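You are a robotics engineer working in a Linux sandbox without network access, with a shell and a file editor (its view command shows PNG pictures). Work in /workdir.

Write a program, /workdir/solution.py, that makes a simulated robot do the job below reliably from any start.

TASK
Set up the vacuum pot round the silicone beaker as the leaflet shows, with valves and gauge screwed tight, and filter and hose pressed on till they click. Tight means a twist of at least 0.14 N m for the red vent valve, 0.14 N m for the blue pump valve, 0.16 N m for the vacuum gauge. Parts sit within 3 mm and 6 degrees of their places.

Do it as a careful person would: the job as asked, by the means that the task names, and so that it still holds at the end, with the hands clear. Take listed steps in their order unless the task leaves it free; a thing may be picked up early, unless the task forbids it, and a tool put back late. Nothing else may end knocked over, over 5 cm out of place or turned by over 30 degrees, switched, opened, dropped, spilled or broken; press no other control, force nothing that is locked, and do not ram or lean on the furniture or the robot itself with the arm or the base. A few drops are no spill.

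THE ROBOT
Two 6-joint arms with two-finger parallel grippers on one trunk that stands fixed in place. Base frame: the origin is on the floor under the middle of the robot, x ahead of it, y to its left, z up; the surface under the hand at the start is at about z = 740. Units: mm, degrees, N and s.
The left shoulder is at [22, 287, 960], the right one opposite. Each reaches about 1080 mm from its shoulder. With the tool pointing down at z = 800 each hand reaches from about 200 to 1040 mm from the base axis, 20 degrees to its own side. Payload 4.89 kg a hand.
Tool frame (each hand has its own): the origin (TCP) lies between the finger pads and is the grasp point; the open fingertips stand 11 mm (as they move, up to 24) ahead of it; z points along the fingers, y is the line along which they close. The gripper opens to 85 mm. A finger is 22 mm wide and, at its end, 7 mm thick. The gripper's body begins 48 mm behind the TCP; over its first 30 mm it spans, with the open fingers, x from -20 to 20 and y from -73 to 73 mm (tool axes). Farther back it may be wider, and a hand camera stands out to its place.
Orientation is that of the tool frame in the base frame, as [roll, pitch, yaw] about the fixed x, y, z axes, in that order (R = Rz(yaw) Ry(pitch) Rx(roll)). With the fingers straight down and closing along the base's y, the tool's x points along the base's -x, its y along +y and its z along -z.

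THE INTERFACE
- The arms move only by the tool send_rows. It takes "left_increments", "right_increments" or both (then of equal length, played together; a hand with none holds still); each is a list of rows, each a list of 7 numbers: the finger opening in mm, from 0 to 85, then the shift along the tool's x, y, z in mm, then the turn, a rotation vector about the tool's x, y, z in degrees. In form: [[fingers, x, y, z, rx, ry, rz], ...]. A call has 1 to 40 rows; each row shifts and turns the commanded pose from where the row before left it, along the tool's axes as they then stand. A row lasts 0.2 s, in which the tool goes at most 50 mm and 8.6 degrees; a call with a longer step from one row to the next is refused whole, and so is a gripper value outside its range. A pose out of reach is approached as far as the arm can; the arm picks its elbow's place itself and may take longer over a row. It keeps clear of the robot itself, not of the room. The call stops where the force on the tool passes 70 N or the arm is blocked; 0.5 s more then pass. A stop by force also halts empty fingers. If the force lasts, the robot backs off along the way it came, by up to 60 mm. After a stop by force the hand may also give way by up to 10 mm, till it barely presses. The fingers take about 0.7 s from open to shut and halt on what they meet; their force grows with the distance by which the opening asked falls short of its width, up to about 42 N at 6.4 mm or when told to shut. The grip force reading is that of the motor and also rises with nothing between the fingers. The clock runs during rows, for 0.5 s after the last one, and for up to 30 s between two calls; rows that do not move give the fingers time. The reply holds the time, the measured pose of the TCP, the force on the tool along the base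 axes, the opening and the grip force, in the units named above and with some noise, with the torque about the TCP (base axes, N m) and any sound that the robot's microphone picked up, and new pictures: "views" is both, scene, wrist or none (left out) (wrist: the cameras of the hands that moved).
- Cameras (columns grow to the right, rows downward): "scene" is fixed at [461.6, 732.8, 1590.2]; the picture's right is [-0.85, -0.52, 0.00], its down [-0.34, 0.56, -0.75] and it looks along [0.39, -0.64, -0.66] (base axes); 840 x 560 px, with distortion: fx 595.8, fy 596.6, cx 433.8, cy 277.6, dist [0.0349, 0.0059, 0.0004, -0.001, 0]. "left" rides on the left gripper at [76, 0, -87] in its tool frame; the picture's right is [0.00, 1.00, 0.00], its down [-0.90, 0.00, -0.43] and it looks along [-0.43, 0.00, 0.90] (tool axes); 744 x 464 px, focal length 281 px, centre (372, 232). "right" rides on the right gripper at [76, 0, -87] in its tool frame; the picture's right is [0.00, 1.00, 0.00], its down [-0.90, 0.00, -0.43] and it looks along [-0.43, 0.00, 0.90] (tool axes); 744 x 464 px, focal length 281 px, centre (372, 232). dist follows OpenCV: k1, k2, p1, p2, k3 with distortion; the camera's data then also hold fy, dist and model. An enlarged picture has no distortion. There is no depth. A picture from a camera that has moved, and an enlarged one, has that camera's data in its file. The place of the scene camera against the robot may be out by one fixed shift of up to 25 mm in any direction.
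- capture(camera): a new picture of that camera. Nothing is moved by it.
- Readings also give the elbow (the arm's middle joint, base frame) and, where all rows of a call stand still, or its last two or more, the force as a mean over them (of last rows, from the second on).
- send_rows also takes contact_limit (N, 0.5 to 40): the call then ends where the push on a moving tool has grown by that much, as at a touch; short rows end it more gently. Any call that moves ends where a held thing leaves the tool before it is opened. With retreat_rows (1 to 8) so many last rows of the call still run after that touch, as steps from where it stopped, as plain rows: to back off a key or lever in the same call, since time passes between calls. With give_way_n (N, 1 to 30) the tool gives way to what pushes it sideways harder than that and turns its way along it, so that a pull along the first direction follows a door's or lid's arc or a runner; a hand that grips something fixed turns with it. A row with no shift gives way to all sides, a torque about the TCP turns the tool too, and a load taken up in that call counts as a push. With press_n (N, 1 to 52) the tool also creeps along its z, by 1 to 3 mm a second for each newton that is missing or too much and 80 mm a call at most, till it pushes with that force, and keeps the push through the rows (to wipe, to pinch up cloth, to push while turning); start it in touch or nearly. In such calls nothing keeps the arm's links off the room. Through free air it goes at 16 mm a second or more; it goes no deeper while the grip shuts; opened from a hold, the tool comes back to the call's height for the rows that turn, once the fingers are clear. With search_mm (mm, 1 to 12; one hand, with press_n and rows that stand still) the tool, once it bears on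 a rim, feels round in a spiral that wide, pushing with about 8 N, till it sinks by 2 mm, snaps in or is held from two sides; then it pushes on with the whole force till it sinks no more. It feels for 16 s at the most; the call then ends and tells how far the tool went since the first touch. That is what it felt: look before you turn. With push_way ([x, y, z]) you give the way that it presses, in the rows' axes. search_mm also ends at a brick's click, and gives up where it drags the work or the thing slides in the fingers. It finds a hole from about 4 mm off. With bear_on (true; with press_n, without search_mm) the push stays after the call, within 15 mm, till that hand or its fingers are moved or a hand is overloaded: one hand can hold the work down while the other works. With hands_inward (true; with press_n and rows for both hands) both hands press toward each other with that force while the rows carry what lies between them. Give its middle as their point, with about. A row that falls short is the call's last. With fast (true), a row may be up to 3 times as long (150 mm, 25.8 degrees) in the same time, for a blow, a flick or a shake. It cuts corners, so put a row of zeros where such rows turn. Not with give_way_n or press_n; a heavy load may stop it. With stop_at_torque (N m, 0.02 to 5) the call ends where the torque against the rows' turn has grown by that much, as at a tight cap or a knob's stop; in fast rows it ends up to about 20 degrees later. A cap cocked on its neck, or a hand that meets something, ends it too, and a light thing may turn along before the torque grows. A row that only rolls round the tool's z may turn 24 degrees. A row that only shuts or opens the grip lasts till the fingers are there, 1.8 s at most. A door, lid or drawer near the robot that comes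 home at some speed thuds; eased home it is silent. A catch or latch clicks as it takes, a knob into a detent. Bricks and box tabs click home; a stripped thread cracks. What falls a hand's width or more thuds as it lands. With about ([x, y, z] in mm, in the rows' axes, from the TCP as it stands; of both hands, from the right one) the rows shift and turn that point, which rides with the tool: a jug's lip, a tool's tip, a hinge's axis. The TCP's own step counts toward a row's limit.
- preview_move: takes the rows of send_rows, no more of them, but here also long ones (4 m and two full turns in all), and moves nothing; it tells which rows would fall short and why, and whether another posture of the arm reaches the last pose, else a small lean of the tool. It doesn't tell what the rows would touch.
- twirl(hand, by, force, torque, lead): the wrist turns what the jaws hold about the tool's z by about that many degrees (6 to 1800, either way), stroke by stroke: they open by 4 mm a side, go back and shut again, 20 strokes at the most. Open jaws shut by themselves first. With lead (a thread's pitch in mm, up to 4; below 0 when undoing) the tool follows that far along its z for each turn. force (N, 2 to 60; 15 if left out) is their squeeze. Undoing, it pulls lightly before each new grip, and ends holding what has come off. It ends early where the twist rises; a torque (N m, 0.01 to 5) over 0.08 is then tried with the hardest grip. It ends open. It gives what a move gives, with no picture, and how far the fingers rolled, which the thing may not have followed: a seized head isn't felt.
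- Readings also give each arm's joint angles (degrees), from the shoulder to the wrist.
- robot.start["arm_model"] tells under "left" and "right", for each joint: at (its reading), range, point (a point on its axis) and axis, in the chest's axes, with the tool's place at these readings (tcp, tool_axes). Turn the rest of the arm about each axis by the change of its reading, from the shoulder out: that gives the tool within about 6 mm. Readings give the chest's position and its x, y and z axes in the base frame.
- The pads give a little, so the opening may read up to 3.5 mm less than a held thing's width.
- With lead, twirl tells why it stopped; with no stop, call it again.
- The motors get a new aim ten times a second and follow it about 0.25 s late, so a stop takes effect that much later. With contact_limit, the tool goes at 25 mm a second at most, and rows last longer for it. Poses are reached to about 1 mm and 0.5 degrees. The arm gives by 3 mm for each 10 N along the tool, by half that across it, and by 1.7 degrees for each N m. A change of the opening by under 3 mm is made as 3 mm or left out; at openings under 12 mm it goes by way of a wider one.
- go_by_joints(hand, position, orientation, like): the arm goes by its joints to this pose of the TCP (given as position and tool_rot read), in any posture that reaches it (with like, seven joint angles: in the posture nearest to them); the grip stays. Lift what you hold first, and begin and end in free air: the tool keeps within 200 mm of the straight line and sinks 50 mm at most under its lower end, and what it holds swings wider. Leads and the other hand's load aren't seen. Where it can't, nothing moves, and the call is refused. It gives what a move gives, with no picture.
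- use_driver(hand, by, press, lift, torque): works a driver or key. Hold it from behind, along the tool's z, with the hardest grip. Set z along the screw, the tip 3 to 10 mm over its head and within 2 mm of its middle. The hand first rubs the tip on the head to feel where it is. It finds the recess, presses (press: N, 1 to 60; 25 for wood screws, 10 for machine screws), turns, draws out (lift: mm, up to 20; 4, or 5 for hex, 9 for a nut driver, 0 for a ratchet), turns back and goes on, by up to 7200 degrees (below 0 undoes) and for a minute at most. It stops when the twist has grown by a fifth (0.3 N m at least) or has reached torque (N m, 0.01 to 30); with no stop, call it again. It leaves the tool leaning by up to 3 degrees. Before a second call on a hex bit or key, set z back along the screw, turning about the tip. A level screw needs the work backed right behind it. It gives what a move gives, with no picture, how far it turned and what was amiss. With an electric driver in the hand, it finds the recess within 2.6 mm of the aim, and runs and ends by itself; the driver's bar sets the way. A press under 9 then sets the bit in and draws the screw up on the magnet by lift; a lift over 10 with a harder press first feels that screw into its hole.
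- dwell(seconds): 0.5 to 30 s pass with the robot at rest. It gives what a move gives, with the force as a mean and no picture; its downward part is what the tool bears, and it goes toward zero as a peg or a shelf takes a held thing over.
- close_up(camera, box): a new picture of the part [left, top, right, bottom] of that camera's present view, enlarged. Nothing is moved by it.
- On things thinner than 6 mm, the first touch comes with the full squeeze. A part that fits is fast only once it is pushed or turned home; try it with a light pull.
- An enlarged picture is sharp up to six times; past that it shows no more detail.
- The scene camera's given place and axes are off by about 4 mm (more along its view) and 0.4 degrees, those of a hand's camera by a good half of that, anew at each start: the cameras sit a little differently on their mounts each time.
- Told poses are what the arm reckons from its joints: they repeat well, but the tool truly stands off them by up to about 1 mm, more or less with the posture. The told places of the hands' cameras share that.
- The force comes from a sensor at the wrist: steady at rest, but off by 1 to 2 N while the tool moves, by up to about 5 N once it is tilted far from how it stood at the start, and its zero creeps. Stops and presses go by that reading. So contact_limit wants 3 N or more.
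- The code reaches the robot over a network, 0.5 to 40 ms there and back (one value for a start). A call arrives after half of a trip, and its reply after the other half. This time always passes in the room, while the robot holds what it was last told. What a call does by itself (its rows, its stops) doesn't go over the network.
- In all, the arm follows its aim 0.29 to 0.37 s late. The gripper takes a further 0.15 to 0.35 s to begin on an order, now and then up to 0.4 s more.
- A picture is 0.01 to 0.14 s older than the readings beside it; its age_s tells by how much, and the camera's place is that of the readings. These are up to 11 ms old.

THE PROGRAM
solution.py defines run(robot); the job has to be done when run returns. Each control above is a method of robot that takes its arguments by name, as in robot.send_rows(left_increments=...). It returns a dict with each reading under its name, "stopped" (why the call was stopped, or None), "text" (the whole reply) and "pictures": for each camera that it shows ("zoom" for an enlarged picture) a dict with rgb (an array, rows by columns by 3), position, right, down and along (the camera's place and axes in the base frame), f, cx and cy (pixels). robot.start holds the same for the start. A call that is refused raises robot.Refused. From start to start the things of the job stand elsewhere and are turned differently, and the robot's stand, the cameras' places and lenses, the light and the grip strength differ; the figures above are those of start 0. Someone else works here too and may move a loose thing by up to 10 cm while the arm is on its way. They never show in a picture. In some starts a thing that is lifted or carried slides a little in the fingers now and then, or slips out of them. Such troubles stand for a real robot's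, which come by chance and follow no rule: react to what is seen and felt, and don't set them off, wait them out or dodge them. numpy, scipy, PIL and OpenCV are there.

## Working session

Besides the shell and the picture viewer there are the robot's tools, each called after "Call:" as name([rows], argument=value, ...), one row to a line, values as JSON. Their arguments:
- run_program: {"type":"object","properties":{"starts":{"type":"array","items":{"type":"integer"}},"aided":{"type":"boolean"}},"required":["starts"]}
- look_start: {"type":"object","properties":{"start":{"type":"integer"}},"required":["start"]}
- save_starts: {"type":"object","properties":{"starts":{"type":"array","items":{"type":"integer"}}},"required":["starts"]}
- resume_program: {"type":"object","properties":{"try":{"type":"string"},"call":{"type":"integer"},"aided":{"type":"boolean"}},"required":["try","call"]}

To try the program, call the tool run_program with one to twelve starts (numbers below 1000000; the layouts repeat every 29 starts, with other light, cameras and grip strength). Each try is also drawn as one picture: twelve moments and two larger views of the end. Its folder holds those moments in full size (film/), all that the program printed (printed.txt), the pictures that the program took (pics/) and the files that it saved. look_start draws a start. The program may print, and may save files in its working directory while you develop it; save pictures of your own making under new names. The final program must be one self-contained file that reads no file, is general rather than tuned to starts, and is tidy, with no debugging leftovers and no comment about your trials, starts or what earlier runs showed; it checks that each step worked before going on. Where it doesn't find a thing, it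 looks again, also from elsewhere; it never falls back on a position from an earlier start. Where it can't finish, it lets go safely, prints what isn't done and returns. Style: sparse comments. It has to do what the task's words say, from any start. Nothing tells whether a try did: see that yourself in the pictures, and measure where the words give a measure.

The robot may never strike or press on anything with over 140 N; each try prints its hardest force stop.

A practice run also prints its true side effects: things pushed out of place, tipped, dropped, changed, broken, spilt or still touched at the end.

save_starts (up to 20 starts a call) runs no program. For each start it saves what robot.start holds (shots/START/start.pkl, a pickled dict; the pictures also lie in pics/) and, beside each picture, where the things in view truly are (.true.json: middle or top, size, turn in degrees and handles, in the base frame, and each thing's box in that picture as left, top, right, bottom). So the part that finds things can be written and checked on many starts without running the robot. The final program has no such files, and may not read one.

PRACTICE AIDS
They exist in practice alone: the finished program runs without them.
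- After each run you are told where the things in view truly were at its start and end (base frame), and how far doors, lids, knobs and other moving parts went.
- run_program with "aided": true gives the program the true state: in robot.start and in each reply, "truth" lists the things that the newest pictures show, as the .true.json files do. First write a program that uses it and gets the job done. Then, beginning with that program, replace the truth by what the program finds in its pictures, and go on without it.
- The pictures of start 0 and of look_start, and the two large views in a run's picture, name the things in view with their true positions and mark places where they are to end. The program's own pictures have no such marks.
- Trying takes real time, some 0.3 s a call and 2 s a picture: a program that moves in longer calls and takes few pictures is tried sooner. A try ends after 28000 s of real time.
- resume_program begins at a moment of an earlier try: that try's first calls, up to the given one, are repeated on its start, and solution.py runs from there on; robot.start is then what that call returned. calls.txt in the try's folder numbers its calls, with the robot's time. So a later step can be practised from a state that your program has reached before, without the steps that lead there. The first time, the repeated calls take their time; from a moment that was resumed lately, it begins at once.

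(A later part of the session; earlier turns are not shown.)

View /workdir/v/a.png

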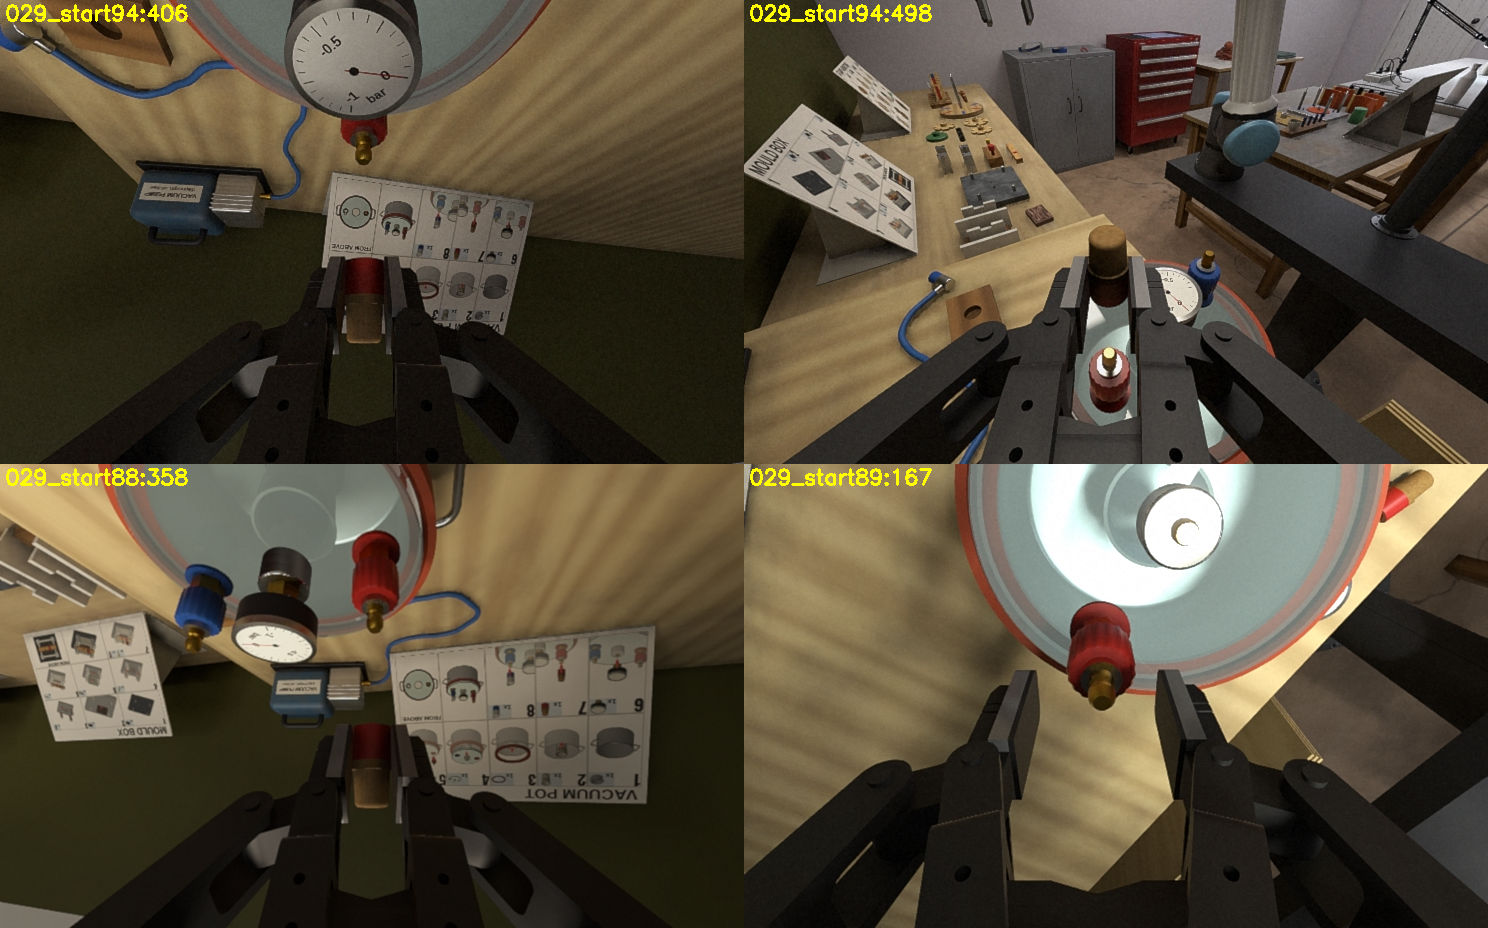

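```bash
cd /workdir && wc -l src/*.py && cat src/a_*.py src/b_*.py src/c_*.py
```

```text
  153 src/a_geometry.py
  115 src/b_shapes.py
  205 src/c_arm.py
  258 src/d_vision.py
  145 src/e_search.py
   83 src/f_scene.py
  210 src/g_plan.py
  506 src/h_job.py
 1675 total
"""Sets up the vacuum pot: beaker, gasket, lid, valves, gauge, filter and hose.

Units are mm, degrees, N and N m. Poses are 4 x 4 matrices in the base frame. A part's own
frame has its origin in the middle of its foot and its z along its axis.
"""
from dataclasses import dataclass, replace
from itertools import product

import cv2
import numpy as np
from scipy.spatial.transform import Rotation

X, Y, Z = np.eye(3)
NO_SPHERES = np.zeros((0, 4))


class Trouble(Exception):
    """A step did not work."""
    weight = 2


class Moved(Trouble):
    """A thing has been found away from where it was."""
    weight = 1


class Lost(Trouble):
    """A thing doesn't show anywhere."""
    weight = 5


# ---------------------------------------------------------------- geometry

def unit(v):
    return v / np.linalg.norm(v, axis=-1, keepdims=True)


def length(v):
    return float(np.linalg.norm(v))


def heading(angle):
    a = np.radians(angle)
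    return np.stack([np.cos(a), np.sin(a), 0 * a], -1)


def azimuth(v):
    return np.degrees(np.arctan2(v[..., 1], v[..., 0]))


def wrap(angle):
    return (angle + 180) % 360 - 180


def angle_between(a, b):
    return np.degrees(np.arccos(np.clip(unit(a) @ unit(b), -1, 1)))


def turn(vector):
    return Rotation.from_rotvec(vector, degrees=True).as_matrix()


def turn_vector(R):
    return Rotation.from_matrix(R).as_rotvec(degrees=True)


def pose(R, point):
    T = np.zeros(np.broadcast_shapes(np.shape(R)[:-2], np.shape(point)[:-1]) + (4, 4))
    T[..., :3, :3], T[..., :3, 3], T[..., 3, 3] = R, point, 1
    return T


def upright(point, yaw=0.0):
    return pose(turn(np.multiply.outer(yaw, Z)), point)


def lying(point, towards):
    axis = heading(towards)
    return pose(np.c_[Z, np.cross(axis, Z), axis], point)


def shifted(T, by):
    return pose(T[..., :3, :3], T[..., :3, 3] + by)


def backed(T, distance):
    return shifted(T, -distance * T[..., :3, 2])


def about(point, vector):
    R = turn(vector)
    return pose(R, point - R @ point)


def apply(T, points):
    return points @ T[:3, :3].T + T[:3, 3]


def leaning(towards, lean, camera_high=True):
    """Tool orientation with the wrist leaning towards an azimuth."""
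    out, sin, cos = heading(towards), np.sin(np.radians(lean)), np.cos(np.radians(lean))
    z = -out * sin - Z * cos
    x = (Z * sin - out * cos) * (1 if camera_high else -1)
    return np.c_[x, np.cross(z, x), z]


def between(A, B, step, swing, laps=0):
    """Poses from A to B; the turn about the vertical is made as such, so level things stay level."""
    qz, qw = Rotation.from_matrix(B[:3, :3] @ A[:3, :3].T).as_quat()[2:]
    yaw = wrap(2 * np.degrees(np.arctan2(qz, qw))) + 360 * laps
    rest = turn_vector(A[:3, :3].T @ turn(-yaw * Z) @ B[:3, :3])
    way = B[:3, 3] - A[:3, 3]
    rate = np.hypot(yaw, length(rest)) + abs(rest @ A[2, :3])
    count = int(np.ceil(max(1, length(way) / step, rate / swing)))
    t = np.arange(1, count + 1)[:, None] / count
    return pose(turn(t * yaw * Z) @ A[:3, :3] @ turn(t * rest), A[:3, 3] + t * way)


# ---------------------------------------------------------------- the hand's shape

def fingertip(opening):
    """How far the fingertips stand ahead of the TCP."""
    return np.sqrt(57.15 ** 2 - (opening / 2 - 6) ** 2) - 32.83


def hand_boxes(opening):
    """Low and high corners in the tool frame, for the half of the hand with y > 0."""
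    gap, tip = opening / 2, fingertip(opening)
    return np.array([
        [[-11, gap, tip - 38], [11, gap + 7, tip]],
        [[-11, gap, tip - 45], [11, gap + 14, tip - 7]],
        [[-15, gap, tip - 60], [15, gap + 31, tip - 44]],
        [[-19, 0, -58], [19, min(gap + 42, 78), min(tip - 58, -44)]],
        [[-21, 0, -100], [21, 75, -55]],
        [[-38, 0, -150], [38, 42, -100]],
        [[66, 0, -122], [100, 15, -89]],
        [[38, 0, -134], [75, 8, -108]],
        [[-58, 0, -128], [-32, 15, -88]]])


def corners(boxes):
    return np.stack([boxes[..., choice, [0, 1, 2]] for choice in product((0, 1), repeat=3)], -2)


def box_distance(points, low, high):
    out = np.maximum(low - points, points - high)
    return np.linalg.norm(np.maximum(out, 0), axis=-1) + np.minimum(out.max(-1), 0)


def segment_distance(points, a, b):
    d, v = (b - a)[:, None], points - a[:, None]
    t = np.clip((v * d).sum(-1) / (d * d).sum(-1), 0, 1)
    return np.linalg.norm(v - t[..., None] * d, axis=-1)


# ---------------------------------------------------------------- the parts' shapes

@dataclass
class Solid:
    """A cone's frustum from a to b, perhaps with a bore; paint names its colour, if it has a plain one."""
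    a: np.ndarray
    b: np.ndarray
    ra: float
    rb: float
    paint: str = ""
    bore: float = 0.0
    rim: bool = True
    opaque: bool = True

    def circle(self, end, radius, count):
        axis = unit(self.b - self.a)
        first = unit(np.cross(axis, Y if abs(axis[1]) < 0.9 else X))
        return end + radius * heading(np.arange(count) * 360 / count)[:, :2] @ [first, np.cross(axis, first)]

    def hull_points(self):
        return np.vstack([self.circle(self.a, self.ra, 64), self.circle(self.b, self.rb, 64)])

    def spheres(self):
        outer, span = max(self.ra, self.rb), length(self.b - self.a)
        size = min(outer, max(span / 2, 3), 0.25 * outer + 1.5, 5 if self.bore else 10)
        found = []
        for t in np.linspace(min(size / span, 0.5), max(1 - size / span, 0.5), int(np.ceil(span / (1.5 * size)))):
            radius = self.ra + t * (self.rb - self.ra) - size
            for r in np.arange(radius, self.bore - 0.01, -2.5 * size) if radius > self.bore else [max(radius, 0)]:
                found.append(self.circle(self.a + t * (self.b - self.a), r, int(4 * r / size) + 1))
        points = np.vstack(found)
        return np.c_[points, np.full(len(points), size)]


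def post(low, high, radius, paint="", top=None, at=0 * Z, **more):
    return Solid(at + low * Z, at + high * Z, radius, top or radius, paint, **more)


def handle(side):
    bends = np.array([[83, -27, 72], [108, -26, 72], [114, -19, 72], [114, 19, 72], [108, 26, 72], [83, 27, 72]])
    return [Solid(a, b, 3.3, 3.3) for a, b in zip(bends * [side, 1, 1], bends[1:] * [side, 1, 1])]


def port(paint, at):
    return [post(15, 18.1, 14.9, paint, at=at), post(18.1, 25, 4.3, "brass", at=at)]


def valve(paint):
    return [post(0, 11.2, 9.9, "brass"), post(13.4, 35.2, 13.45, paint), post(35.2, 39.5, 8),
            post(39.5, 51.6, 4.5, "brass"), post(51.6, 54, 4.5, "brass", top=2.6)]


PORTS = {"red": -60 * X, "blue": 60 * X}
SHAPES = {
    "pot": [post(3, 100.5, 85, bore=83, rim=False), post(100.5, 102, 88.5, bore=83), post(8, 17.5, 31, bore=25),
            *handle(1), *handle(-1)],
    "beaker": [post(0, 78.5, 23.5, top=27.1, bore=26.6, rim=False), post(78.5, 80, 28.5, bore=26.7)],
    "gasket": [post(0, 18, 96.5, "red", bore=91.3), post(7, 11, 91.3, bore=79.8)],
    "lid": [post(2, 15, 88.4, opaque=False), post(15, 35, 15.7), post(35, 42, 4.3, "brass"),
            *port("red", PORTS["red"]), *port("blue", PORTS["blue"])],
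    "red valve": valve("red"),
    "blue valve": valve("blue"),
    "gauge": [post(0, 11, 9.9, "brass"), post(18.8, 34, 23.2), post(34, 39, 23.5, bore=21.1)],
    "filter": [post(0, 16.3, 9.25, "red"), post(16.3, 20.2, 9.5, "bronze"), post(20.2, 36, 8.65, "bronze", top=7.35)],
    "coupler": [post(0, 15.7, 9.25, "blue"), post(15.7, 35.3, 9.3),
                Solid(np.array([9.3, 0, 27.5]), np.array([20, 0, 27.5]), 4.7, 4.7),
                Solid(np.array([20, 0, 27.5]), np.array([26, 0, 27.5]), 3.7, 3.7, "blue")],
}
GASKET_UNDER_LID = [post(0, 18, 96.5, "redder")]
# For each part in the leaflet's order: what it goes on, and where in that part's frame.
SEATS = {
    "beaker": ("pot", 8 * Z),
    "gasket": ("pot", 95 * Z),
    "lid": ("gasket", 11 * Z),
    "red valve": ("lid", PORTS["red"] + 17.6 * Z),
    "blue valve": ("lid", PORTS["blue"] + 17.6 * Z),
    "gauge": ("lid", 35 * Z),
    "filter": ("red valve", 39.7 * Z),
    "coupler": ("blue valve", 39.7 * Z),
}
LYING = ("red valve", "blue valve", "filter", "coupler")
SPHERES = {name: np.vstack([solid.spheres() for solid in solids]) for name, solids in SHAPES.items()}


def spheres_of(name, T):
    return np.c_[apply(T, SPHERES[name][:, :3]), SPHERES[name][:, 3]]


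def height_of(name):
    return max(solid.b[2] for solid in SHAPES[name])


def radius_of(name):
    return max(solid.rb for solid in SHAPES[name])


def middle_of(name, T):
    return apply(T, height_of(name) / 2 * Z)


def points_round(name, T, margin):
    """The corners of a box round the part."""
    centres, radii = np.split(spheres_of(name, T), [3], 1)
    return corners(np.array([(centres - radii).min(0) - margin, (centres + radii).max(0) + margin]))


def stands(T):
    return T[2, 2] > 0.7


def resting(T):
    """The level frame at a part's foot; its x runs along the part if that lies."""
    return upright(T[:3, 3], azimuth(T[:3, 0 if stands(T) else 2]))


# ---------------------------------------------------------------- arms

UPPER_ARM, FOREARM, WRIST_OFFSET, WRIST_LINK, HAND_LENGTH = 425.0, 392.0, 134.0, 100.0, 242.1
JOINT_LOW = np.array([-160, -80, 12, -55, 22, -171])
JOINT_HIGH = np.array([160, 105, 150, 255, 141, 171])


@dataclass
class Room:
    """What an arm has to keep clear of: the table top and spheres (x, y, z, radius)."""
    table: float
    spheres: np.ndarray


class Arm:
    def __init__(self, robot, name):
        self.robot, self.name = robot, name
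        self.side = 1 if name == "left" else -1
        self.base = np.add(robot.start["chest position"], robot.start["arm_model"][name]["point"][0])
        self.reply = robot.start
        self.aim = self.pose
        self.opening = min(85.0, self.width)
        self.load = NO_SPHERES
        self.sounds = ""
        self.parking = pose(leaning(90 * self.side, 25), np.array([600, 520 * self.side, 1200]))

    def reading(self, what):
        return np.asarray(self.reply[f"{self.name}_{what}"], float)

    @property
    def pose(self):
        return pose(Rotation.from_euler("xyz", self.reading("tool_rot"), degrees=True).as_matrix(),
                    self.reading("position"))

    @property
    def parked(self):
        return length((self.aim - self.parking)[:3] * [100, 100, 100, 1]) < 20

    @property
    def width(self):
        return float(self.reading("gripper_width"))

    def solve(self, T):
        """Joint angles, the points elbow to flange, and whether each pose is within reach."""
        x, z = T[:, :3, 0], T[:, :3, 2]
        wrist = T[:, :3, 3] - HAND_LENGTH * z - self.base
        radius = np.maximum(np.hypot(wrist[:, 0], wrist[:, 1]), WRIST_OFFSET)
        pan = azimuth(wrist) + self.side * np.degrees(np.arcsin(WRIST_OFFSET / radius))
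        out, across = heading(pan), heading(pan + 90)
        link = unit(np.cross(z, across) + 1e-9)
        bend = wrist - WRIST_LINK * link
        far, high = (bend * out).sum(1), bend[:, 2]
        cosine = (far ** 2 + high ** 2 - UPPER_ARM ** 2 - FOREARM ** 2) / (2 * UPPER_ARM * FOREARM)
        q3 = np.arccos(np.clip(cosine, -1, 1))
        q2 = np.arctan2(far, high) - np.arctan2(FOREARM * np.sin(q3), UPPER_ARM + FOREARM * np.cos(q3))
        droop = (np.arctan2((link * out).sum(1), link[:, 2]) + np.pi / 2) % (2 * np.pi) - np.pi / 2
        q5 = np.arccos(-self.side * (z * across).sum(1))
        q6 = self.side * np.arctan2((np.cross(link, x) * z).sum(1), -(link * x).sum(1))
        q = np.c_[-self.side * pan, np.degrees(np.c_[q2, q3, q2 + q3 + np.pi / 2 - droop, q5, q6])]
        elbow = UPPER_ARM * (np.sin(q2)[:, None] * out + np.cos(q2)[:, None] * Z)
        chain = np.stack([elbow, bend + self.side * WRIST_OFFSET * across, bend, wrist, wrist + 55 * z], 1)
        reachable = (radius > 300) & (q > JOINT_LOW).all(1) & (q < JOINT_HIGH).all(1)
        camera = T[:, :3, :3] @ [85, 0, -108] + T[:, :3, 3] - self.base
        reachable &= segment_distance(camera[:, None], chain[:, 0], chain[:, 1])[:, 0] > 85
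        return q, chain + self.base, reachable

    def clearance(self, T, room, opening=None, load=NO_SPHERES, tips_to_table=0.0):
        """Least distance of arm, hand and load from the room at each pose; -inf out of reach."""
        _, chain, reachable = self.solve(T)
        result = np.full(len(T), -np.inf)
        if not reachable.any():
            return result
        T, chain = T[reachable], chain[reachable]
        centres, radii = room.spheres[:, :3], room.spheres[:, 3]
        boxes = hand_boxes(self.width if opening is None else opening)
        points = corners(boxes)
        heights = np.concatenate([points, points * [1, -1, 1]], 1) @ T[:, 2, :3].T + T[:, 2, 3] - room.table
        heights[:2] += tips_to_table
        gap = np.minimum(heights.min((0, 1)), chain[:, 1:, 2].min(1) - 65 - room.table)
        if len(load):
            gap = np.minimum(gap, (T[:, 2, :3] @ load[:, :3].T - load[:, 3]).min(1) + T[:, 2, 3] - room.table)
        for i, (tool, links) in enumerate(zip(T, chain)):
            if gap[i] < 0 or not len(radii):
                continue
            local = (centres - tool[:3, 3]) @ tool[:3, :3]
            near = np.linalg.norm(local, axis=1) - radii < 230
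            tall = centres[:, 2] + radii > links[:, 2].min() - 110
            if near.any():
                mirrored = np.c_[local[near, 0], abs(local[near, 1]), local[near, 2]]
                gap[i] = min(gap[i], (box_distance(mirrored[:, None], boxes[:, 0], boxes[:, 1]).min(1) - radii[near]).min())
                if len(load):
                    apart = np.linalg.norm(local[near, None] - load[:, :3], axis=2) - load[:, 3]
                    gap[i] = min(gap[i], (apart.min(1) - radii[near]).min())
            if tall.any():
                gap[i] = min(gap[i], (segment_distance(centres[tall], links[:-1], links[1:]) - radii[tall] - 62).min())
        result[reachable] = gap
        return result

    def strain(self, T):
        """Grows as joints near their limits; inf out of reach."""
        q, _, reachable = self.solve(T)
        margin = np.minimum(q - JOINT_LOW, JOINT_HIGH - q)
        return np.where(reachable, ((1 - margin / 20).clip(0) ** 2).sum(1), np.inf)

    def follows(self, path):
        q, _, reachable = self.solve(path)
        return reachable[1:].all() and abs(np.diff(q, axis=0)).max() < 40

    def send(self, rows, **options):
        rows = [[float(v) for v in row] for row in rows]
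        self.reply = self.robot.send_rows(**{f"{self.name}_increments": rows}, **options)
        self.sounds += "".join(line for line in self.reply["text"].splitlines() if "heard" in line)
        return not self.reply["stopped"] and "out of reach" not in self.reply["text"]

    def play(self, path, **options):
        """Runs through the poses; tells whether it got to the last one."""
        for first in range(0, len(path), 40):
            poses = np.concatenate([self.aim[None], path[first:first + 40]])
            steps = np.linalg.inv(poses[:-1]) @ poses[1:]
            rows = np.c_[np.full(len(steps), self.opening), steps[:, :3, 3], turn_vector(steps[:, :3, :3])]
            if not self.send(rows, **options):
                passed = np.concatenate([poses[:1]] + [between(A, B, 0.2, 0.2) for A, B in zip(poses, poses[1:])])
                misses = np.linalg.norm((passed - self.pose)[:, :3] * [40, 40, 40, 1], axis=(1, 2))
                on_line = misses.min() < 4 and "now the measured one" not in self.reply["text"]
                self.aim = passed[misses.argmin()] if on_line else self.pose
                return False
            self.aim = poses[-1]
        return True

    def line(self, goal, step=20.0, **options):
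        return self.play(between(self.aim, goal, step, 8.0), **options)

    def rest(self, rows=2):
        self.send([[self.opening, 0, 0, 0, 0, 0, 0]] * rows)

    def settle(self):
        """Comes to rest in free air, and goes on from where the tool is measured to be."""
        self.rest()
        self.aim = self.pose

    def grip(self, opening):
        self.opening = opening
        self.rest(1)
        return self.width

    def spheres(self, T):
        chain = np.vstack([self.solve(T[None])[1][0], T[:3, 3]])
        points = np.vstack([np.linspace(a, b, 5) for a, b in zip(chain, chain[1:])])
        return np.c_[points, np.full(len(points), 80)]

    def route(self, goal, room):
        """A clear path from the present aim to the goal, or None."""
        start, opening, loaded = self.aim, max(self.opening, self.width), len(self.load) > 0
        ends = self.clearance(np.array([start, goal]), room, opening, self.load)
        if ends[1] == -np.inf:
            return None
        spare = np.minimum(ends - 1.5, 20).clip(-100)

        def leg(A, B):
            for laps in (0, 1, -1):
                path = between(A, B, 15 if loaded else 45, 5 if loaded else 8.2, laps)
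                if self.follows(np.concatenate([A[None], path])):
                    fine = between(A, B, 15, 5, laps)
                    away = [np.linalg.norm(fine[:, :3, 3] - end[:3, 3], axis=1) for end in (start, goal)]
                    need = np.minimum(20, np.minimum(spare[0] + 0.15 * away[0], spare[1] + 0.15 * away[1]))
                    return path if (self.clearance(fine, room, opening, self.load) >= need).all() else None
            return None

        def raised(T, height, inward):
            toward_base = unit((self.base - T[:3, 3]) * [1, 1, 0])
            return shifted(T, max(0, room.table + height - T[2, 3]) * Z + inward * toward_base)

        def detours():
            way = (goal - start)[:3, 3] * [1, 1, 0]
            if length(way) < 60:
                yield []
            for height, short in product((60, 85, 115), (0, 110, 150, 200, 250)) if loaded else ():
                near = shifted(goal, -min(1, short / max(1, length(way))) * way)
                yield [raised(start, height, 0), shifted(near, (room.table + height - near[2, 3]) * Z), raised(near, height, 0)]
            for height, inward in product((190, 240, 300, 140), (0, 50, 120)):
                yield [raised(start, height, inward), raised(goal, height, inward)]
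            rng = np.random.default_rng(0)
            for _ in range(150):
                height = rng.uniform(170, 340)
                middle = self.base + rng.uniform(450, 720) * heading(-self.side * rng.uniform(0, 35))
                middle[2] = room.table + height + 30
                yaw = rng.uniform(-180, 180)
                R = turn(yaw * Z) @ start[:3, :3] if loaded else leaning(yaw, 0)
                up, over = (raised(T, height, rng.uniform(0, 150)) for T in (start, goal))
                yield [up, pose(R, middle), over]

        for stops in detours():
            stops = [T for T, before in zip(stops, [start] + stops) if not np.allclose(T, before) and not np.allclose(T, goal)]
            if stops and not self.solve(np.array(stops))[2].all():
                continue
            legs = []
            for A, B in zip([start] + stops, stops + [goal]):
                legs.append(leg(A, B))
                if legs[-1] is None:
                    break
            else:
                return np.concatenate(legs)
        return None
```

```bash
cd /workdir && cat src/d_*.py src/e_*.py
```

```text
# ---------------------------------------------------------------- pictures

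CAMERA_PLACE = np.array([76.0, 0, -87])
PAD_HALF, PAD_CORNER, PAD_THICK, PAD_LENGTH = 10.45, 3.5, 7.25, 37.5


def ramp(value, low, high):
    return np.clip((value - low) / (high - low), 0, 1)


def chroma(rgb):
    log = np.log(rgb + 4)
    return log[..., [0, 2]] - log[..., [1]]


def painted(paint, rgb, tint):
    """From 0 to 1, how well colours match a paint; tint is the table's chroma in this camera."""
    u, v = np.moveaxis(chroma(rgb) - tint, -1, 0)
    if paint == "red":
        return ramp(u + 0.25 * v, 0.25, 0.5)
    if paint == "redder":
        return u / 0.08
    if paint == "blue":
        return ramp(v - u, 0.6, 1.0)
    if paint == "brass":
        return ramp(-v, 0.25, 0.6) * ramp(u, -0.25, -0.1)
    if paint == "bronze":
        return ramp(u - v, 0.12, 0.3) * ramp(-u, -0.5, -0.35)
    if paint == "pale":
        return ramp(v - u, 0.35, 0.6)
    return ramp(-np.hypot(u / 0.11, v / 0.2), -1.2, -0.8)


def frustum_blocks(solid, eye, points):
    """Which lines of sight from eye to points pass through the solid (all in its part's frame)."""
    span = length(solid.b - solid.a)
    axis, start, way = (solid.b - solid.a) / span, eye - solid.a, points - eye
    s0, ds = start @ axis, way @ axis + 1e-9
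    ends = np.sort([(0.2 - s0) / ds, (span - 0.2 - s0) / ds], 0).clip(0, 1)
    off, drift = start - s0 * axis, way - np.outer(ds, axis)
    nearest = (-(drift @ off) / ((drift ** 2).sum(1) + 1e-9)).clip(*ends)
    t = np.array([ends[0], ends[1], nearest])
    radius = np.linalg.norm(off + t[..., None] * drift, axis=-1)
    outer = solid.ra + (solid.rb - solid.ra) * (s0 + t * ds) / span
    bore = solid.bore + outer - solid.rb if solid.bore else -1
    return (ends[1] > ends[0]) & (radius < outer - 0.4).any(0) & (radius > bore + 0.4).any(0)


class View:
    """A hand camera's picture, with the hand as it stood."""

    def __init__(self, picture, tool, opening, mount_error, tint):
        self.rgb = np.asarray(picture["rgb"], np.float32)
        self.tool, self.opening, self.tint, self.blurred = tool, opening, tint, {}
        correction = tool @ mount_error @ np.linalg.inv(tool)
        self.eye = apply(correction, np.asarray(picture["position"], float))
        self.axes = np.array([picture["right"], picture["down"], picture["along"]]) @ correction[:3, :3].T
        self.focal, self.centre = picture["f"], np.array([picture["cx"], picture["cy"]]) - 0.5
        self.size = np.array(self.rgb.shape[1::-1])

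    def depth(self, points):
        return np.maximum((points - self.eye) @ self.axes[2], 1.0)

    def project(self, points):
        return self.centre + self.focal * ((points - self.eye) @ self.axes[:2].T) / self.depth(points)[..., None]

    def colours(self, pixels, blur=0.5):
        level = round(np.log(blur) / np.log(1.4))
        if level not in self.blurred:
            self.blurred[level] = cv2.GaussianBlur(self.rgb, (0, 0), 1.4 ** level)
        u, v = np.moveaxis(np.float32(pixels).clip(-10, 1e4), -1, 0)
        return cv2.remap(self.blurred[level], u, v, cv2.INTER_LINEAR, borderMode=cv2.BORDER_REPLICATE)

    def hand_mask(self):
        mask = np.zeros(self.rgb.shape[:2], np.uint8)
        for box, side in product(corners(hand_boxes(self.opening)[:5] + [[-1] * 3, [1] * 3]), (1, -1)):
            pixels = self.project(apply(self.tool, box * [1, side, 1])).clip(-2e4, 2e4)
            cv2.fillConvexPoly(mask, cv2.convexHull(np.int32(pixels)), 1)
        return mask

    def sees(self, points, things=(), hand=True):
        """Which points lie in the picture, hidden neither by the hand nor by the (solids, pose) things."""
        pixels = self.project(points)
        seen = (pixels > 2).all(1) & (pixels < self.size - 3).all(1)
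        if hand:
            to_tool = np.linalg.inv(self.tool)
            eye = apply(to_tool, self.eye)
            way = apply(to_tool, points) - eye + 1e-9
            for (low, high), side in product(hand_boxes(self.opening)[:5], (1, -1)):
                t = np.sort([(corner * [1, side, 1] - eye) / way for corner in (low - 0.7, high + 0.7)], 0)
                seen &= t[0].max(1).clip(0) > t[1].min(1).clip(None, 1)
        for solids, T in things:
            inverse = np.linalg.inv(T)
            eye, local = apply(inverse, self.eye), apply(inverse, points)
            for solid in solids:
                if solid.opaque:
                    seen &= ~frustum_blocks(solid, eye, local)
        return seen


def hull_edge(view, points, spacing):
    """Points along the outline of a convex body, and their outward normals in the picture."""
    pixels = view.project(points)
    order = cv2.convexHull(np.float32(pixels), returnPoints=False)[:, 0]
    order = np.r_[order, order[0]]
    sides = np.diff(pixels[order], axis=0)
    run = np.r_[0, np.cumsum(np.linalg.norm(sides, axis=1))]
    count = int(np.clip(run[-1] * view.depth(points).mean() / view.focal / spacing, 12, 160))
    at = (np.arange(count) + 0.5) * run[-1] / count
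    k = np.searchsorted(run, at) - 1
    t = ((at - run[k]) / (run[k + 1] - run[k]))[:, None]
    return points[order[k]] * (1 - t) + points[order[k + 1]] * t, unit(sides[k])[:, ::-1] * [1, -1]


def outline(view, solids, T, others=()):
    """The visible edges of a part: points, outward normals and the paint within."""
    edges = []
    for solid in solids:
        spacing = 1.0 + solid.rb / 40
        edges.append((*hull_edge(view, apply(T, solid.hull_points()), spacing), solid.paint))
        if solid.bore and solid.rim:
            for radius in (solid.bore, solid.rb):
                edges.append((*hull_edge(view, apply(T, solid.circle(solid.b, radius, 128)), spacing), ""))
    points, normals = (np.vstack([edge[k] for edge in edges]) for k in (0, 1))
    paints = np.concatenate([[edge[2]] * len(edge[0]) for edge in edges])
    seen = view.sees(points, [(solids, T), *others])
    return points[seen], normals[seen], paints[seen]


def edge_strengths(view, points, normals, paints, step):
    """How much each point looks like its edge, at 41 offsets of step mm along its normal."""
    scale = step * view.focal / view.depth(points)
    offsets = np.arange(-22, 23)[:, None] * (scale[:, None] * normals)[:, None]
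    strip = view.colours(view.project(points)[:, None] + offsets, max(0.5, 0.5 * np.median(scale)))
    inner, outer = (strip[:, :-4] + strip[:, 1:-3]) / 2, (strip[:, 3:-1] + strip[:, 4:]) / 2
    contrast = np.linalg.norm(inner - outer, axis=2) / (np.linalg.norm(inner + outer, axis=2) / 2 + 30)
    strength = contrast / (contrast + 0.15)
    for paint in set(paints) - {""}:
        rows = paints == paint
        change = painted(paint, strip[rows, :-4], view.tint) - painted(paint, strip[rows, 4:], view.tint)
        strength[rows] *= 0.2 + 1.3 * change.clip(0, 1)
    return strength


@dataclass
class Fit:
    pose: np.ndarray
    score: float = 0.0


def best(fits):
    return max(fits, key=lambda fit: fit.score, default=Fit(np.eye(4)))


def fit_edges(views, edges_of, T, pivot, spread, frame=np.eye(3)):
    """Moves a part onto the pictures' edges; spread: its freedom along and about the frame's axes."""
    spread = np.asarray(spread, float)
    total, rng = np.zeros(6), np.random.default_rng(0)
    pixel = min(float(view.depth(pivot)) / view.focal for view in views)

    def moved():
        return shifted(about(pivot, frame @ (total * spread)[3:]) @ T, frame @ (total * spread)[:3])

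    for stage in range(5):
        centre, slopes, edges = pivot + frame @ (total * spread)[:3], [], []
        for view in views:
            points, normals, paints = edges_of(view, moved())
            if len(points):
                moves = [0 * points + axis for axis in frame.T] + [np.radians(np.cross(axis, points - centre)) for axis in frame.T]
                across = [((view.project(points + 0.1 * move) - view.project(points)) * normals).sum(1) for move in moves]
                slopes.append(10 * np.transpose(across) * spread * view.depth(points)[:, None] / view.focal)
                edges.append((view, points, normals, paints))
        if sum(map(len, slopes)) < 25:
            return Fit(T)
        slope, finest = np.vstack(slopes), max(0.1, 0.4 * pixel)
        widest = max(finest, 0.11 * abs(slope).max())
        step = (widest, np.sqrt(widest * finest), finest, finest, max(0.3, 0.6 * pixel))[stage]
        strength = np.vstack([edge_strengths(*edge, step) for edge in edges])
        if stage == 4:
            return Fit(moved(), float(strength[:, 19:22].max(1).mean()) * min(1, len(strength) / 80))
        total += search_shift(strength, slope / step, total, rng) if stage < 2 else refine_shift(strength, slope / step, total, step)


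def search_shift(strength, slope, total, rng):
    rows, change = np.arange(len(slope)), np.zeros(6)
    width = np.minimum(1.0, (10 if total.any() else 20) / (abs(slope).max(0) + 1e-9))
    for _ in range(6):
        trials = change + width * rng.standard_normal((400, 6))
        at = (trials @ slope.T + 20).clip(0, 39.999)
        low = at.astype(int)
        quality = (strength[rows, low] * (1 + low - at) + strength[rows, low + 1] * (at - low)).mean(1)
        elite = trials[np.argsort(0.01 * ((trials + total) ** 2).sum(1) - quality)[:12]]
        change, width = elite[0], 0.5 * width + 0.25 * elite.std(0)
    return change


def refine_shift(strength, slope, total, step):
    rows, change = np.arange(len(slope)), np.zeros(6)
    for window in (4.0, 3.0, 2.0, 2.0):
        pull = np.exp(-0.5 * ((np.arange(41) - 20 - (slope @ change)[:, None]) / window) ** 2)
        peak = (strength * pull)[:, 1:-1].argmax(1) + 1
        for _ in range(2):
            peak = (peak + strength[rows[:, None], peak[:, None] + [-1, 0, 1]].argmax(1) - 1).clip(1, 39)
        before, top, after = (strength[rows, peak + k] for k in (-1, 0, 1))
        found = peak - 20 + ((after - before) / (4 * top - 2 * before - 2 * after).clip(1e-6)).clip(-1, 1)
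        weight = (top * step / 0.6) ** 2 / (1 + ((found - slope @ change) / window) ** 2) ** 2
        change = np.linalg.solve((slope.T * weight) @ slope + np.eye(6), (slope.T * weight) @ found - total)
    return change


def fit_solids(views, solids, T, spread, frame=np.eye(3), others=(), pivot=None):
    pivot = apply(T, np.mean([solid.b for solid in solids], 0)) if pivot is None else pivot
    return fit_edges(views, lambda view, at: outline(view, solids, at, others), T, pivot, spread, frame)


def pad_edges(view, T):
    """The outline of both finger pads."""
    gap, tip = view.opening / 2, fingertip(view.opening)
    arc = PAD_CORNER * heading(np.linspace(0, 90, 8))[:, :2] + [PAD_HALF - PAD_CORNER, tip - PAD_CORNER]
    profile = np.vstack([arc, [[PAD_HALF, tip - PAD_LENGTH]]])
    edges = []
    for side in (1, -1):
        pad = np.array([[mirror * x, side * y, z] for x, z in profile for mirror in (1, -1) for y in (gap, gap + PAD_THICK)])
        points, normals = hull_edge(view, apply(T, pad), 0.5)
        x, _, z = apply(np.linalg.inv(T), points).T
        free = (z > tip - PAD_LENGTH + 0.1) | (x < 0.1 - PAD_HALF)
        edges.append((points[free], normals[free]))
    points, normals = (np.vstack([edge[k] for edge in edges]) for k in (0, 1))
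    return points, normals, np.full(len(points), "")


class Camera:
    def __init__(self, arm):
        self.arm, self.mount_error, self.tint, self.calibrated = arm, np.eye(4), None, False
        self.first = arm.robot.start["pictures"][arm.name], arm.pose

    def look(self, points=None):
        """A new picture, enlarged on these points."""
        first = View(*self.first, 0, self.mount_error, None)
        corner, size = np.zeros(2), first.size
        if points is not None:
            pixels = first.project(apply(first.tool @ np.linalg.inv(self.arm.pose), points)).clip(0, size)
            size = size * np.clip(((np.ptp(pixels, axis=0) + 16) / size).max(), 1 / 6, 1)
            corner = ((pixels.min(0) + pixels.max(0) - size) / 2).clip(0, first.size - size)
        reply = self.arm.robot.close_up(camera=self.arm.name, box=[int(v) for v in (*corner, *(corner + size))])
        return View(reply["pictures"]["zoom"], self.arm.pose, self.arm.width, self.mount_error, self.tint)

    def calibrate(self):
        """Takes the table's tint and the camera's place on the hand; the open hand has to look down on the table."""
        self.tint = np.median(chroma(self.look().rgb[20:240, 260:500]).reshape(-1, 2), 0)
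        pads = corners(hand_boxes(self.arm.width)[0] + [[-3] * 3, [3] * 3])
        view = self.look(apply(self.arm.pose, np.vstack([pads, pads * [1, -1, 1]])))
        fit = best(fit_edges([view], pad_edges, shifted(view.tool, start), view.eye + start, [5, 5, 5, 0.3, 0.3, 0.3])
                   for start in 2.5 * np.array(list(product((-1, 1), repeat=3))))
        if fit.score > 0.45:
            self.mount_error, self.calibrated = np.linalg.inv(fit.pose) @ view.tool, True


# ---------------------------------------------------------------- finding things

CELL = 2.0
GRID = np.stack(np.meshgrid(np.arange(430, 1170, CELL), np.arange(-400, 620, CELL), 0.0, indexing="ij"), -1)[:, :, 0]
CLEAR, SURE, LIKELY = 0.55, 0.45, 0.33
MARKS = {"gasket": "red", "red valve": "red", "blue valve": "blue", "filter": "red", "coupler": "blue"}


def disc(radius):
    return cv2.getStructuringElement(cv2.MORPH_ELLIPSE, (2 * round(radius / CELL) + 1,) * 2)


def mean_within(values, radius):
    return cv2.filter2D(np.float32(values), -1, np.float32(disc(radius) / disc(radius).sum()))


def from_above(view, height, mask=None):
    """The picture laid on the level plane at that height, and where the mask leaves it free."""
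    pixels = np.float32(view.project(GRID + height * Z)).clip(-10, 1e4)
    free = cv2.remap(1 - (view.hand_mask() if mask is None else mask), pixels[..., 0], pixels[..., 1], cv2.INTER_NEAREST)
    scale = CELL * view.focal / max(view.eye[2] - height, 50)
    return view.colours(pixels, max(0.5, 0.4 * scale)), cv2.erode(free, disc(4)) > 0


def top_view(view, height, things):
    """Where the level at that height shows, past hand and things, and where it is bare wood."""
    mask = view.hand_mask()
    for solids, T in things:
        for solid in solids:
            cv2.fillConvexPoly(mask, cv2.convexHull(np.int32(view.project(apply(T, solid.hull_points())).clip(-2e4, 2e4))), 1)
    rgb, seen = from_above(view, height, mask)
    wood, light = seen & (painted("wood", rgb, view.tint) > 0.5), rgb.sum(2)
    return seen, wood & (light > 0.2 * np.median(light[wood]) if wood.any() else False)


def ring_map(view, radius, height):
    """How well a level circle round each cell follows the picture's edges."""
    rgb, seen = from_above(view, height)
    log = np.log(rgb + 15)
    slope = cv2.Sobel(log, -1, 0, 1) + 1j * cv2.Sobel(log, -1, 1, 0)
    doubled = (slope ** 2).sum(2)
    doubled *= seen / (abs(doubled) + 0.25)
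    steps = np.arange(-round(radius / CELL) - 4, round(radius / CELL) + 5)
    offset = steps[:, None] + 1j * steps
    band = np.exp(-0.5 * (abs(offset) - radius / CELL) ** 2)
    band /= band.sum()
    kernel = band * np.exp(2j * np.angle(offset))

    def spread(values, weights):
        return cv2.filter2D(np.float32(values), -1, np.float32(weights), borderType=cv2.BORDER_CONSTANT)

    return (spread(doubled.real, kernel.real) + spread(doubled.imag, kernel.imag)) / spread(seen, band).clip(0.7)


def paint_map(view, paint, height):
    rgb, seen = from_above(view, height)
    return painted(paint, rgb, view.tint) * seen


def peaks(values, height, least, count, apart=20):
    values, found = values.copy(), []
    while len(found) < count and values.max() > least:
        point = GRID[np.unravel_index(values.argmax(), values.shape)]
        values[np.linalg.norm(GRID - point, axis=2) < apart] = 0
        found.append(point + height * Z)
    return found


def patches(view, paint, radius, height, allowed):
    paint = paint_map(view, paint, height)
    return peaks((mean_within(paint, 0.85 * radius) - mean_within(paint, 2.2 * radius)) * allowed, height, 0.35, 14)


def guesses_of(view, name, level, allowed):
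    """Groups of poses, one for each place where the part may rest on that level."""
    if name in LYING:
        body = next(solid for solid in SHAPES[name] if solid.paint == MARKS[name])
        for point in patches(view, body.paint, body.rb, level + radius_of(name), allowed):
            yield [lying(point - (body.a[2] + body.b[2]) / 2 * heading(towards), towards) @ upright(0 * Z, roll)
                   for towards in range(0, 360, 15) for roll in ((90, -90) if name == "coupler" else (0,))]
    widest = max(SHAPES[name], key=lambda solid: solid.rb)
    values = ring_map(view, (widest.rb + (widest.bore or widest.rb)) / 2, level + widest.b[2]) * allowed
    if name in MARKS:
        values *= cv2.dilate(mean_within(paint_map(view, MARKS[name], level + widest.b[2]), 4), disc(min(widest.rb + 16, 100)))
    if name == "beaker":
        values *= ramp(mean_within(paint_map(view, "pale", level + widest.b[2]), 22), 0.15, 0.5)
    yaws = {"pot": range(0, 180, 4), "lid": range(0, 360, 4), "coupler": range(0, 360, 20)}.get(name, [0])
    for point in peaks(values, level + widest.b[2], 0.25 if name in LYING else 0.4, 4):
        yield [upright(point - widest.b[2] * Z, yaw) for yaw in yaws]


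def fit_resting(views, name, T, others=(), shift=4.0, rise=0.5):
    """Fits a part that rests on a level top."""
    if stands(T):
        spread, frame = [shift, shift, rise, 0, 0, {"pot": 3, "lid": 3, "coupler": 10}.get(name, 0)], np.eye(3)
    else:
        spread, frame = [shift, shift, rise, 12 if name == "coupler" else 0, 1, 8], turn(azimuth(T[:3, 2]) * Z)
    return fit_solids(views, SHAPES[name], T, spread, frame, others, middle_of(name, T))


def best_guess(view, name, guesses, others=()):
    def rough(T):
        points, normals, paints = outline(view, SHAPES[name], T)
        return edge_strengths(view, points, normals, paints, 1.2)[:, 19:22].max(1).mean() if len(points) > 30 else 0

    def fitted(T):
        fit = fit_resting([view], name, T, others)
        shown = view.sees(spheres_of(name, fit.pose)[:, :3]).mean()
        return Fit(fit.pose, fit.score * min(1, shown / 0.7))

    return best(map(fitted, sorted(guesses, key=rough)[-3:]))


def table_height(camera, view):
    """From the size in which the gasket shows; None if it doesn't."""
    found = [(ring_map(view, 96, height) + ring_map(view, 80, height), height) for height in range(780, 1000, 12)]
    values, height = max(found, key=lambda each: each[0].max())
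    for point in peaks(values, height - 9, 0.5, 1):
        fit = fit_resting([camera.look(points_round("gasket", upright(point), 15))], "gasket", upright(point), rise=15)
        if fit.score > LIKELY:
            return fit.pose[2, 3]
    return None


def clutter_of(views, table, things, behind):
    """Spheres for the tall and for the low things that are no parts, and a map of the bare table."""
    nearest, busy = np.full(GRID.shape[:2], np.inf), np.zeros(GRID.shape[:2], np.uint8)
    for view in views:
        seen, wood = top_view(view, table, things)
        distance = np.where(seen, np.linalg.norm((GRID - view.eye)[..., :2], axis=2), np.inf)
        busy, nearest = np.where(distance < nearest, ~wood, busy), np.minimum(distance, nearest)
    busy = cv2.morphologyEx(np.uint8(busy), cv2.MORPH_OPEN, disc(2))
    large, medium = (cv2.morphologyEx(cv2.morphologyEx(busy, cv2.MORPH_CLOSE, disc(gaps)), cv2.MORPH_OPEN, disc(size))
                     for gaps, size in ((6, 36), (14, 26)))
    large |= medium & cv2.dilate(large, disc(80))
    tall = [NO_SPHERES]
    for setback, heights in ((24, (20, 60, 110)), (60, (160, 205, 250))):
        inner = cv2.erode(large, disc(setback))
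        for contour in cv2.findContours(inner, cv2.RETR_LIST, cv2.CHAIN_APPROX_NONE)[0]:
            points = GRID[contour[::12, 0, 1], contour[::12, 0, 0]]
            tall += [[[x, y, table + height, 26]] for x, y, _ in points if x > behind for height in heights]
    low = GRID[::2, ::2][(busy > cv2.dilate(large, disc(8)))[::2, ::2]]
    return np.vstack(tall), np.c_[low + (table + 8) * Z, np.full(len(low), 3)], busy == 0
```

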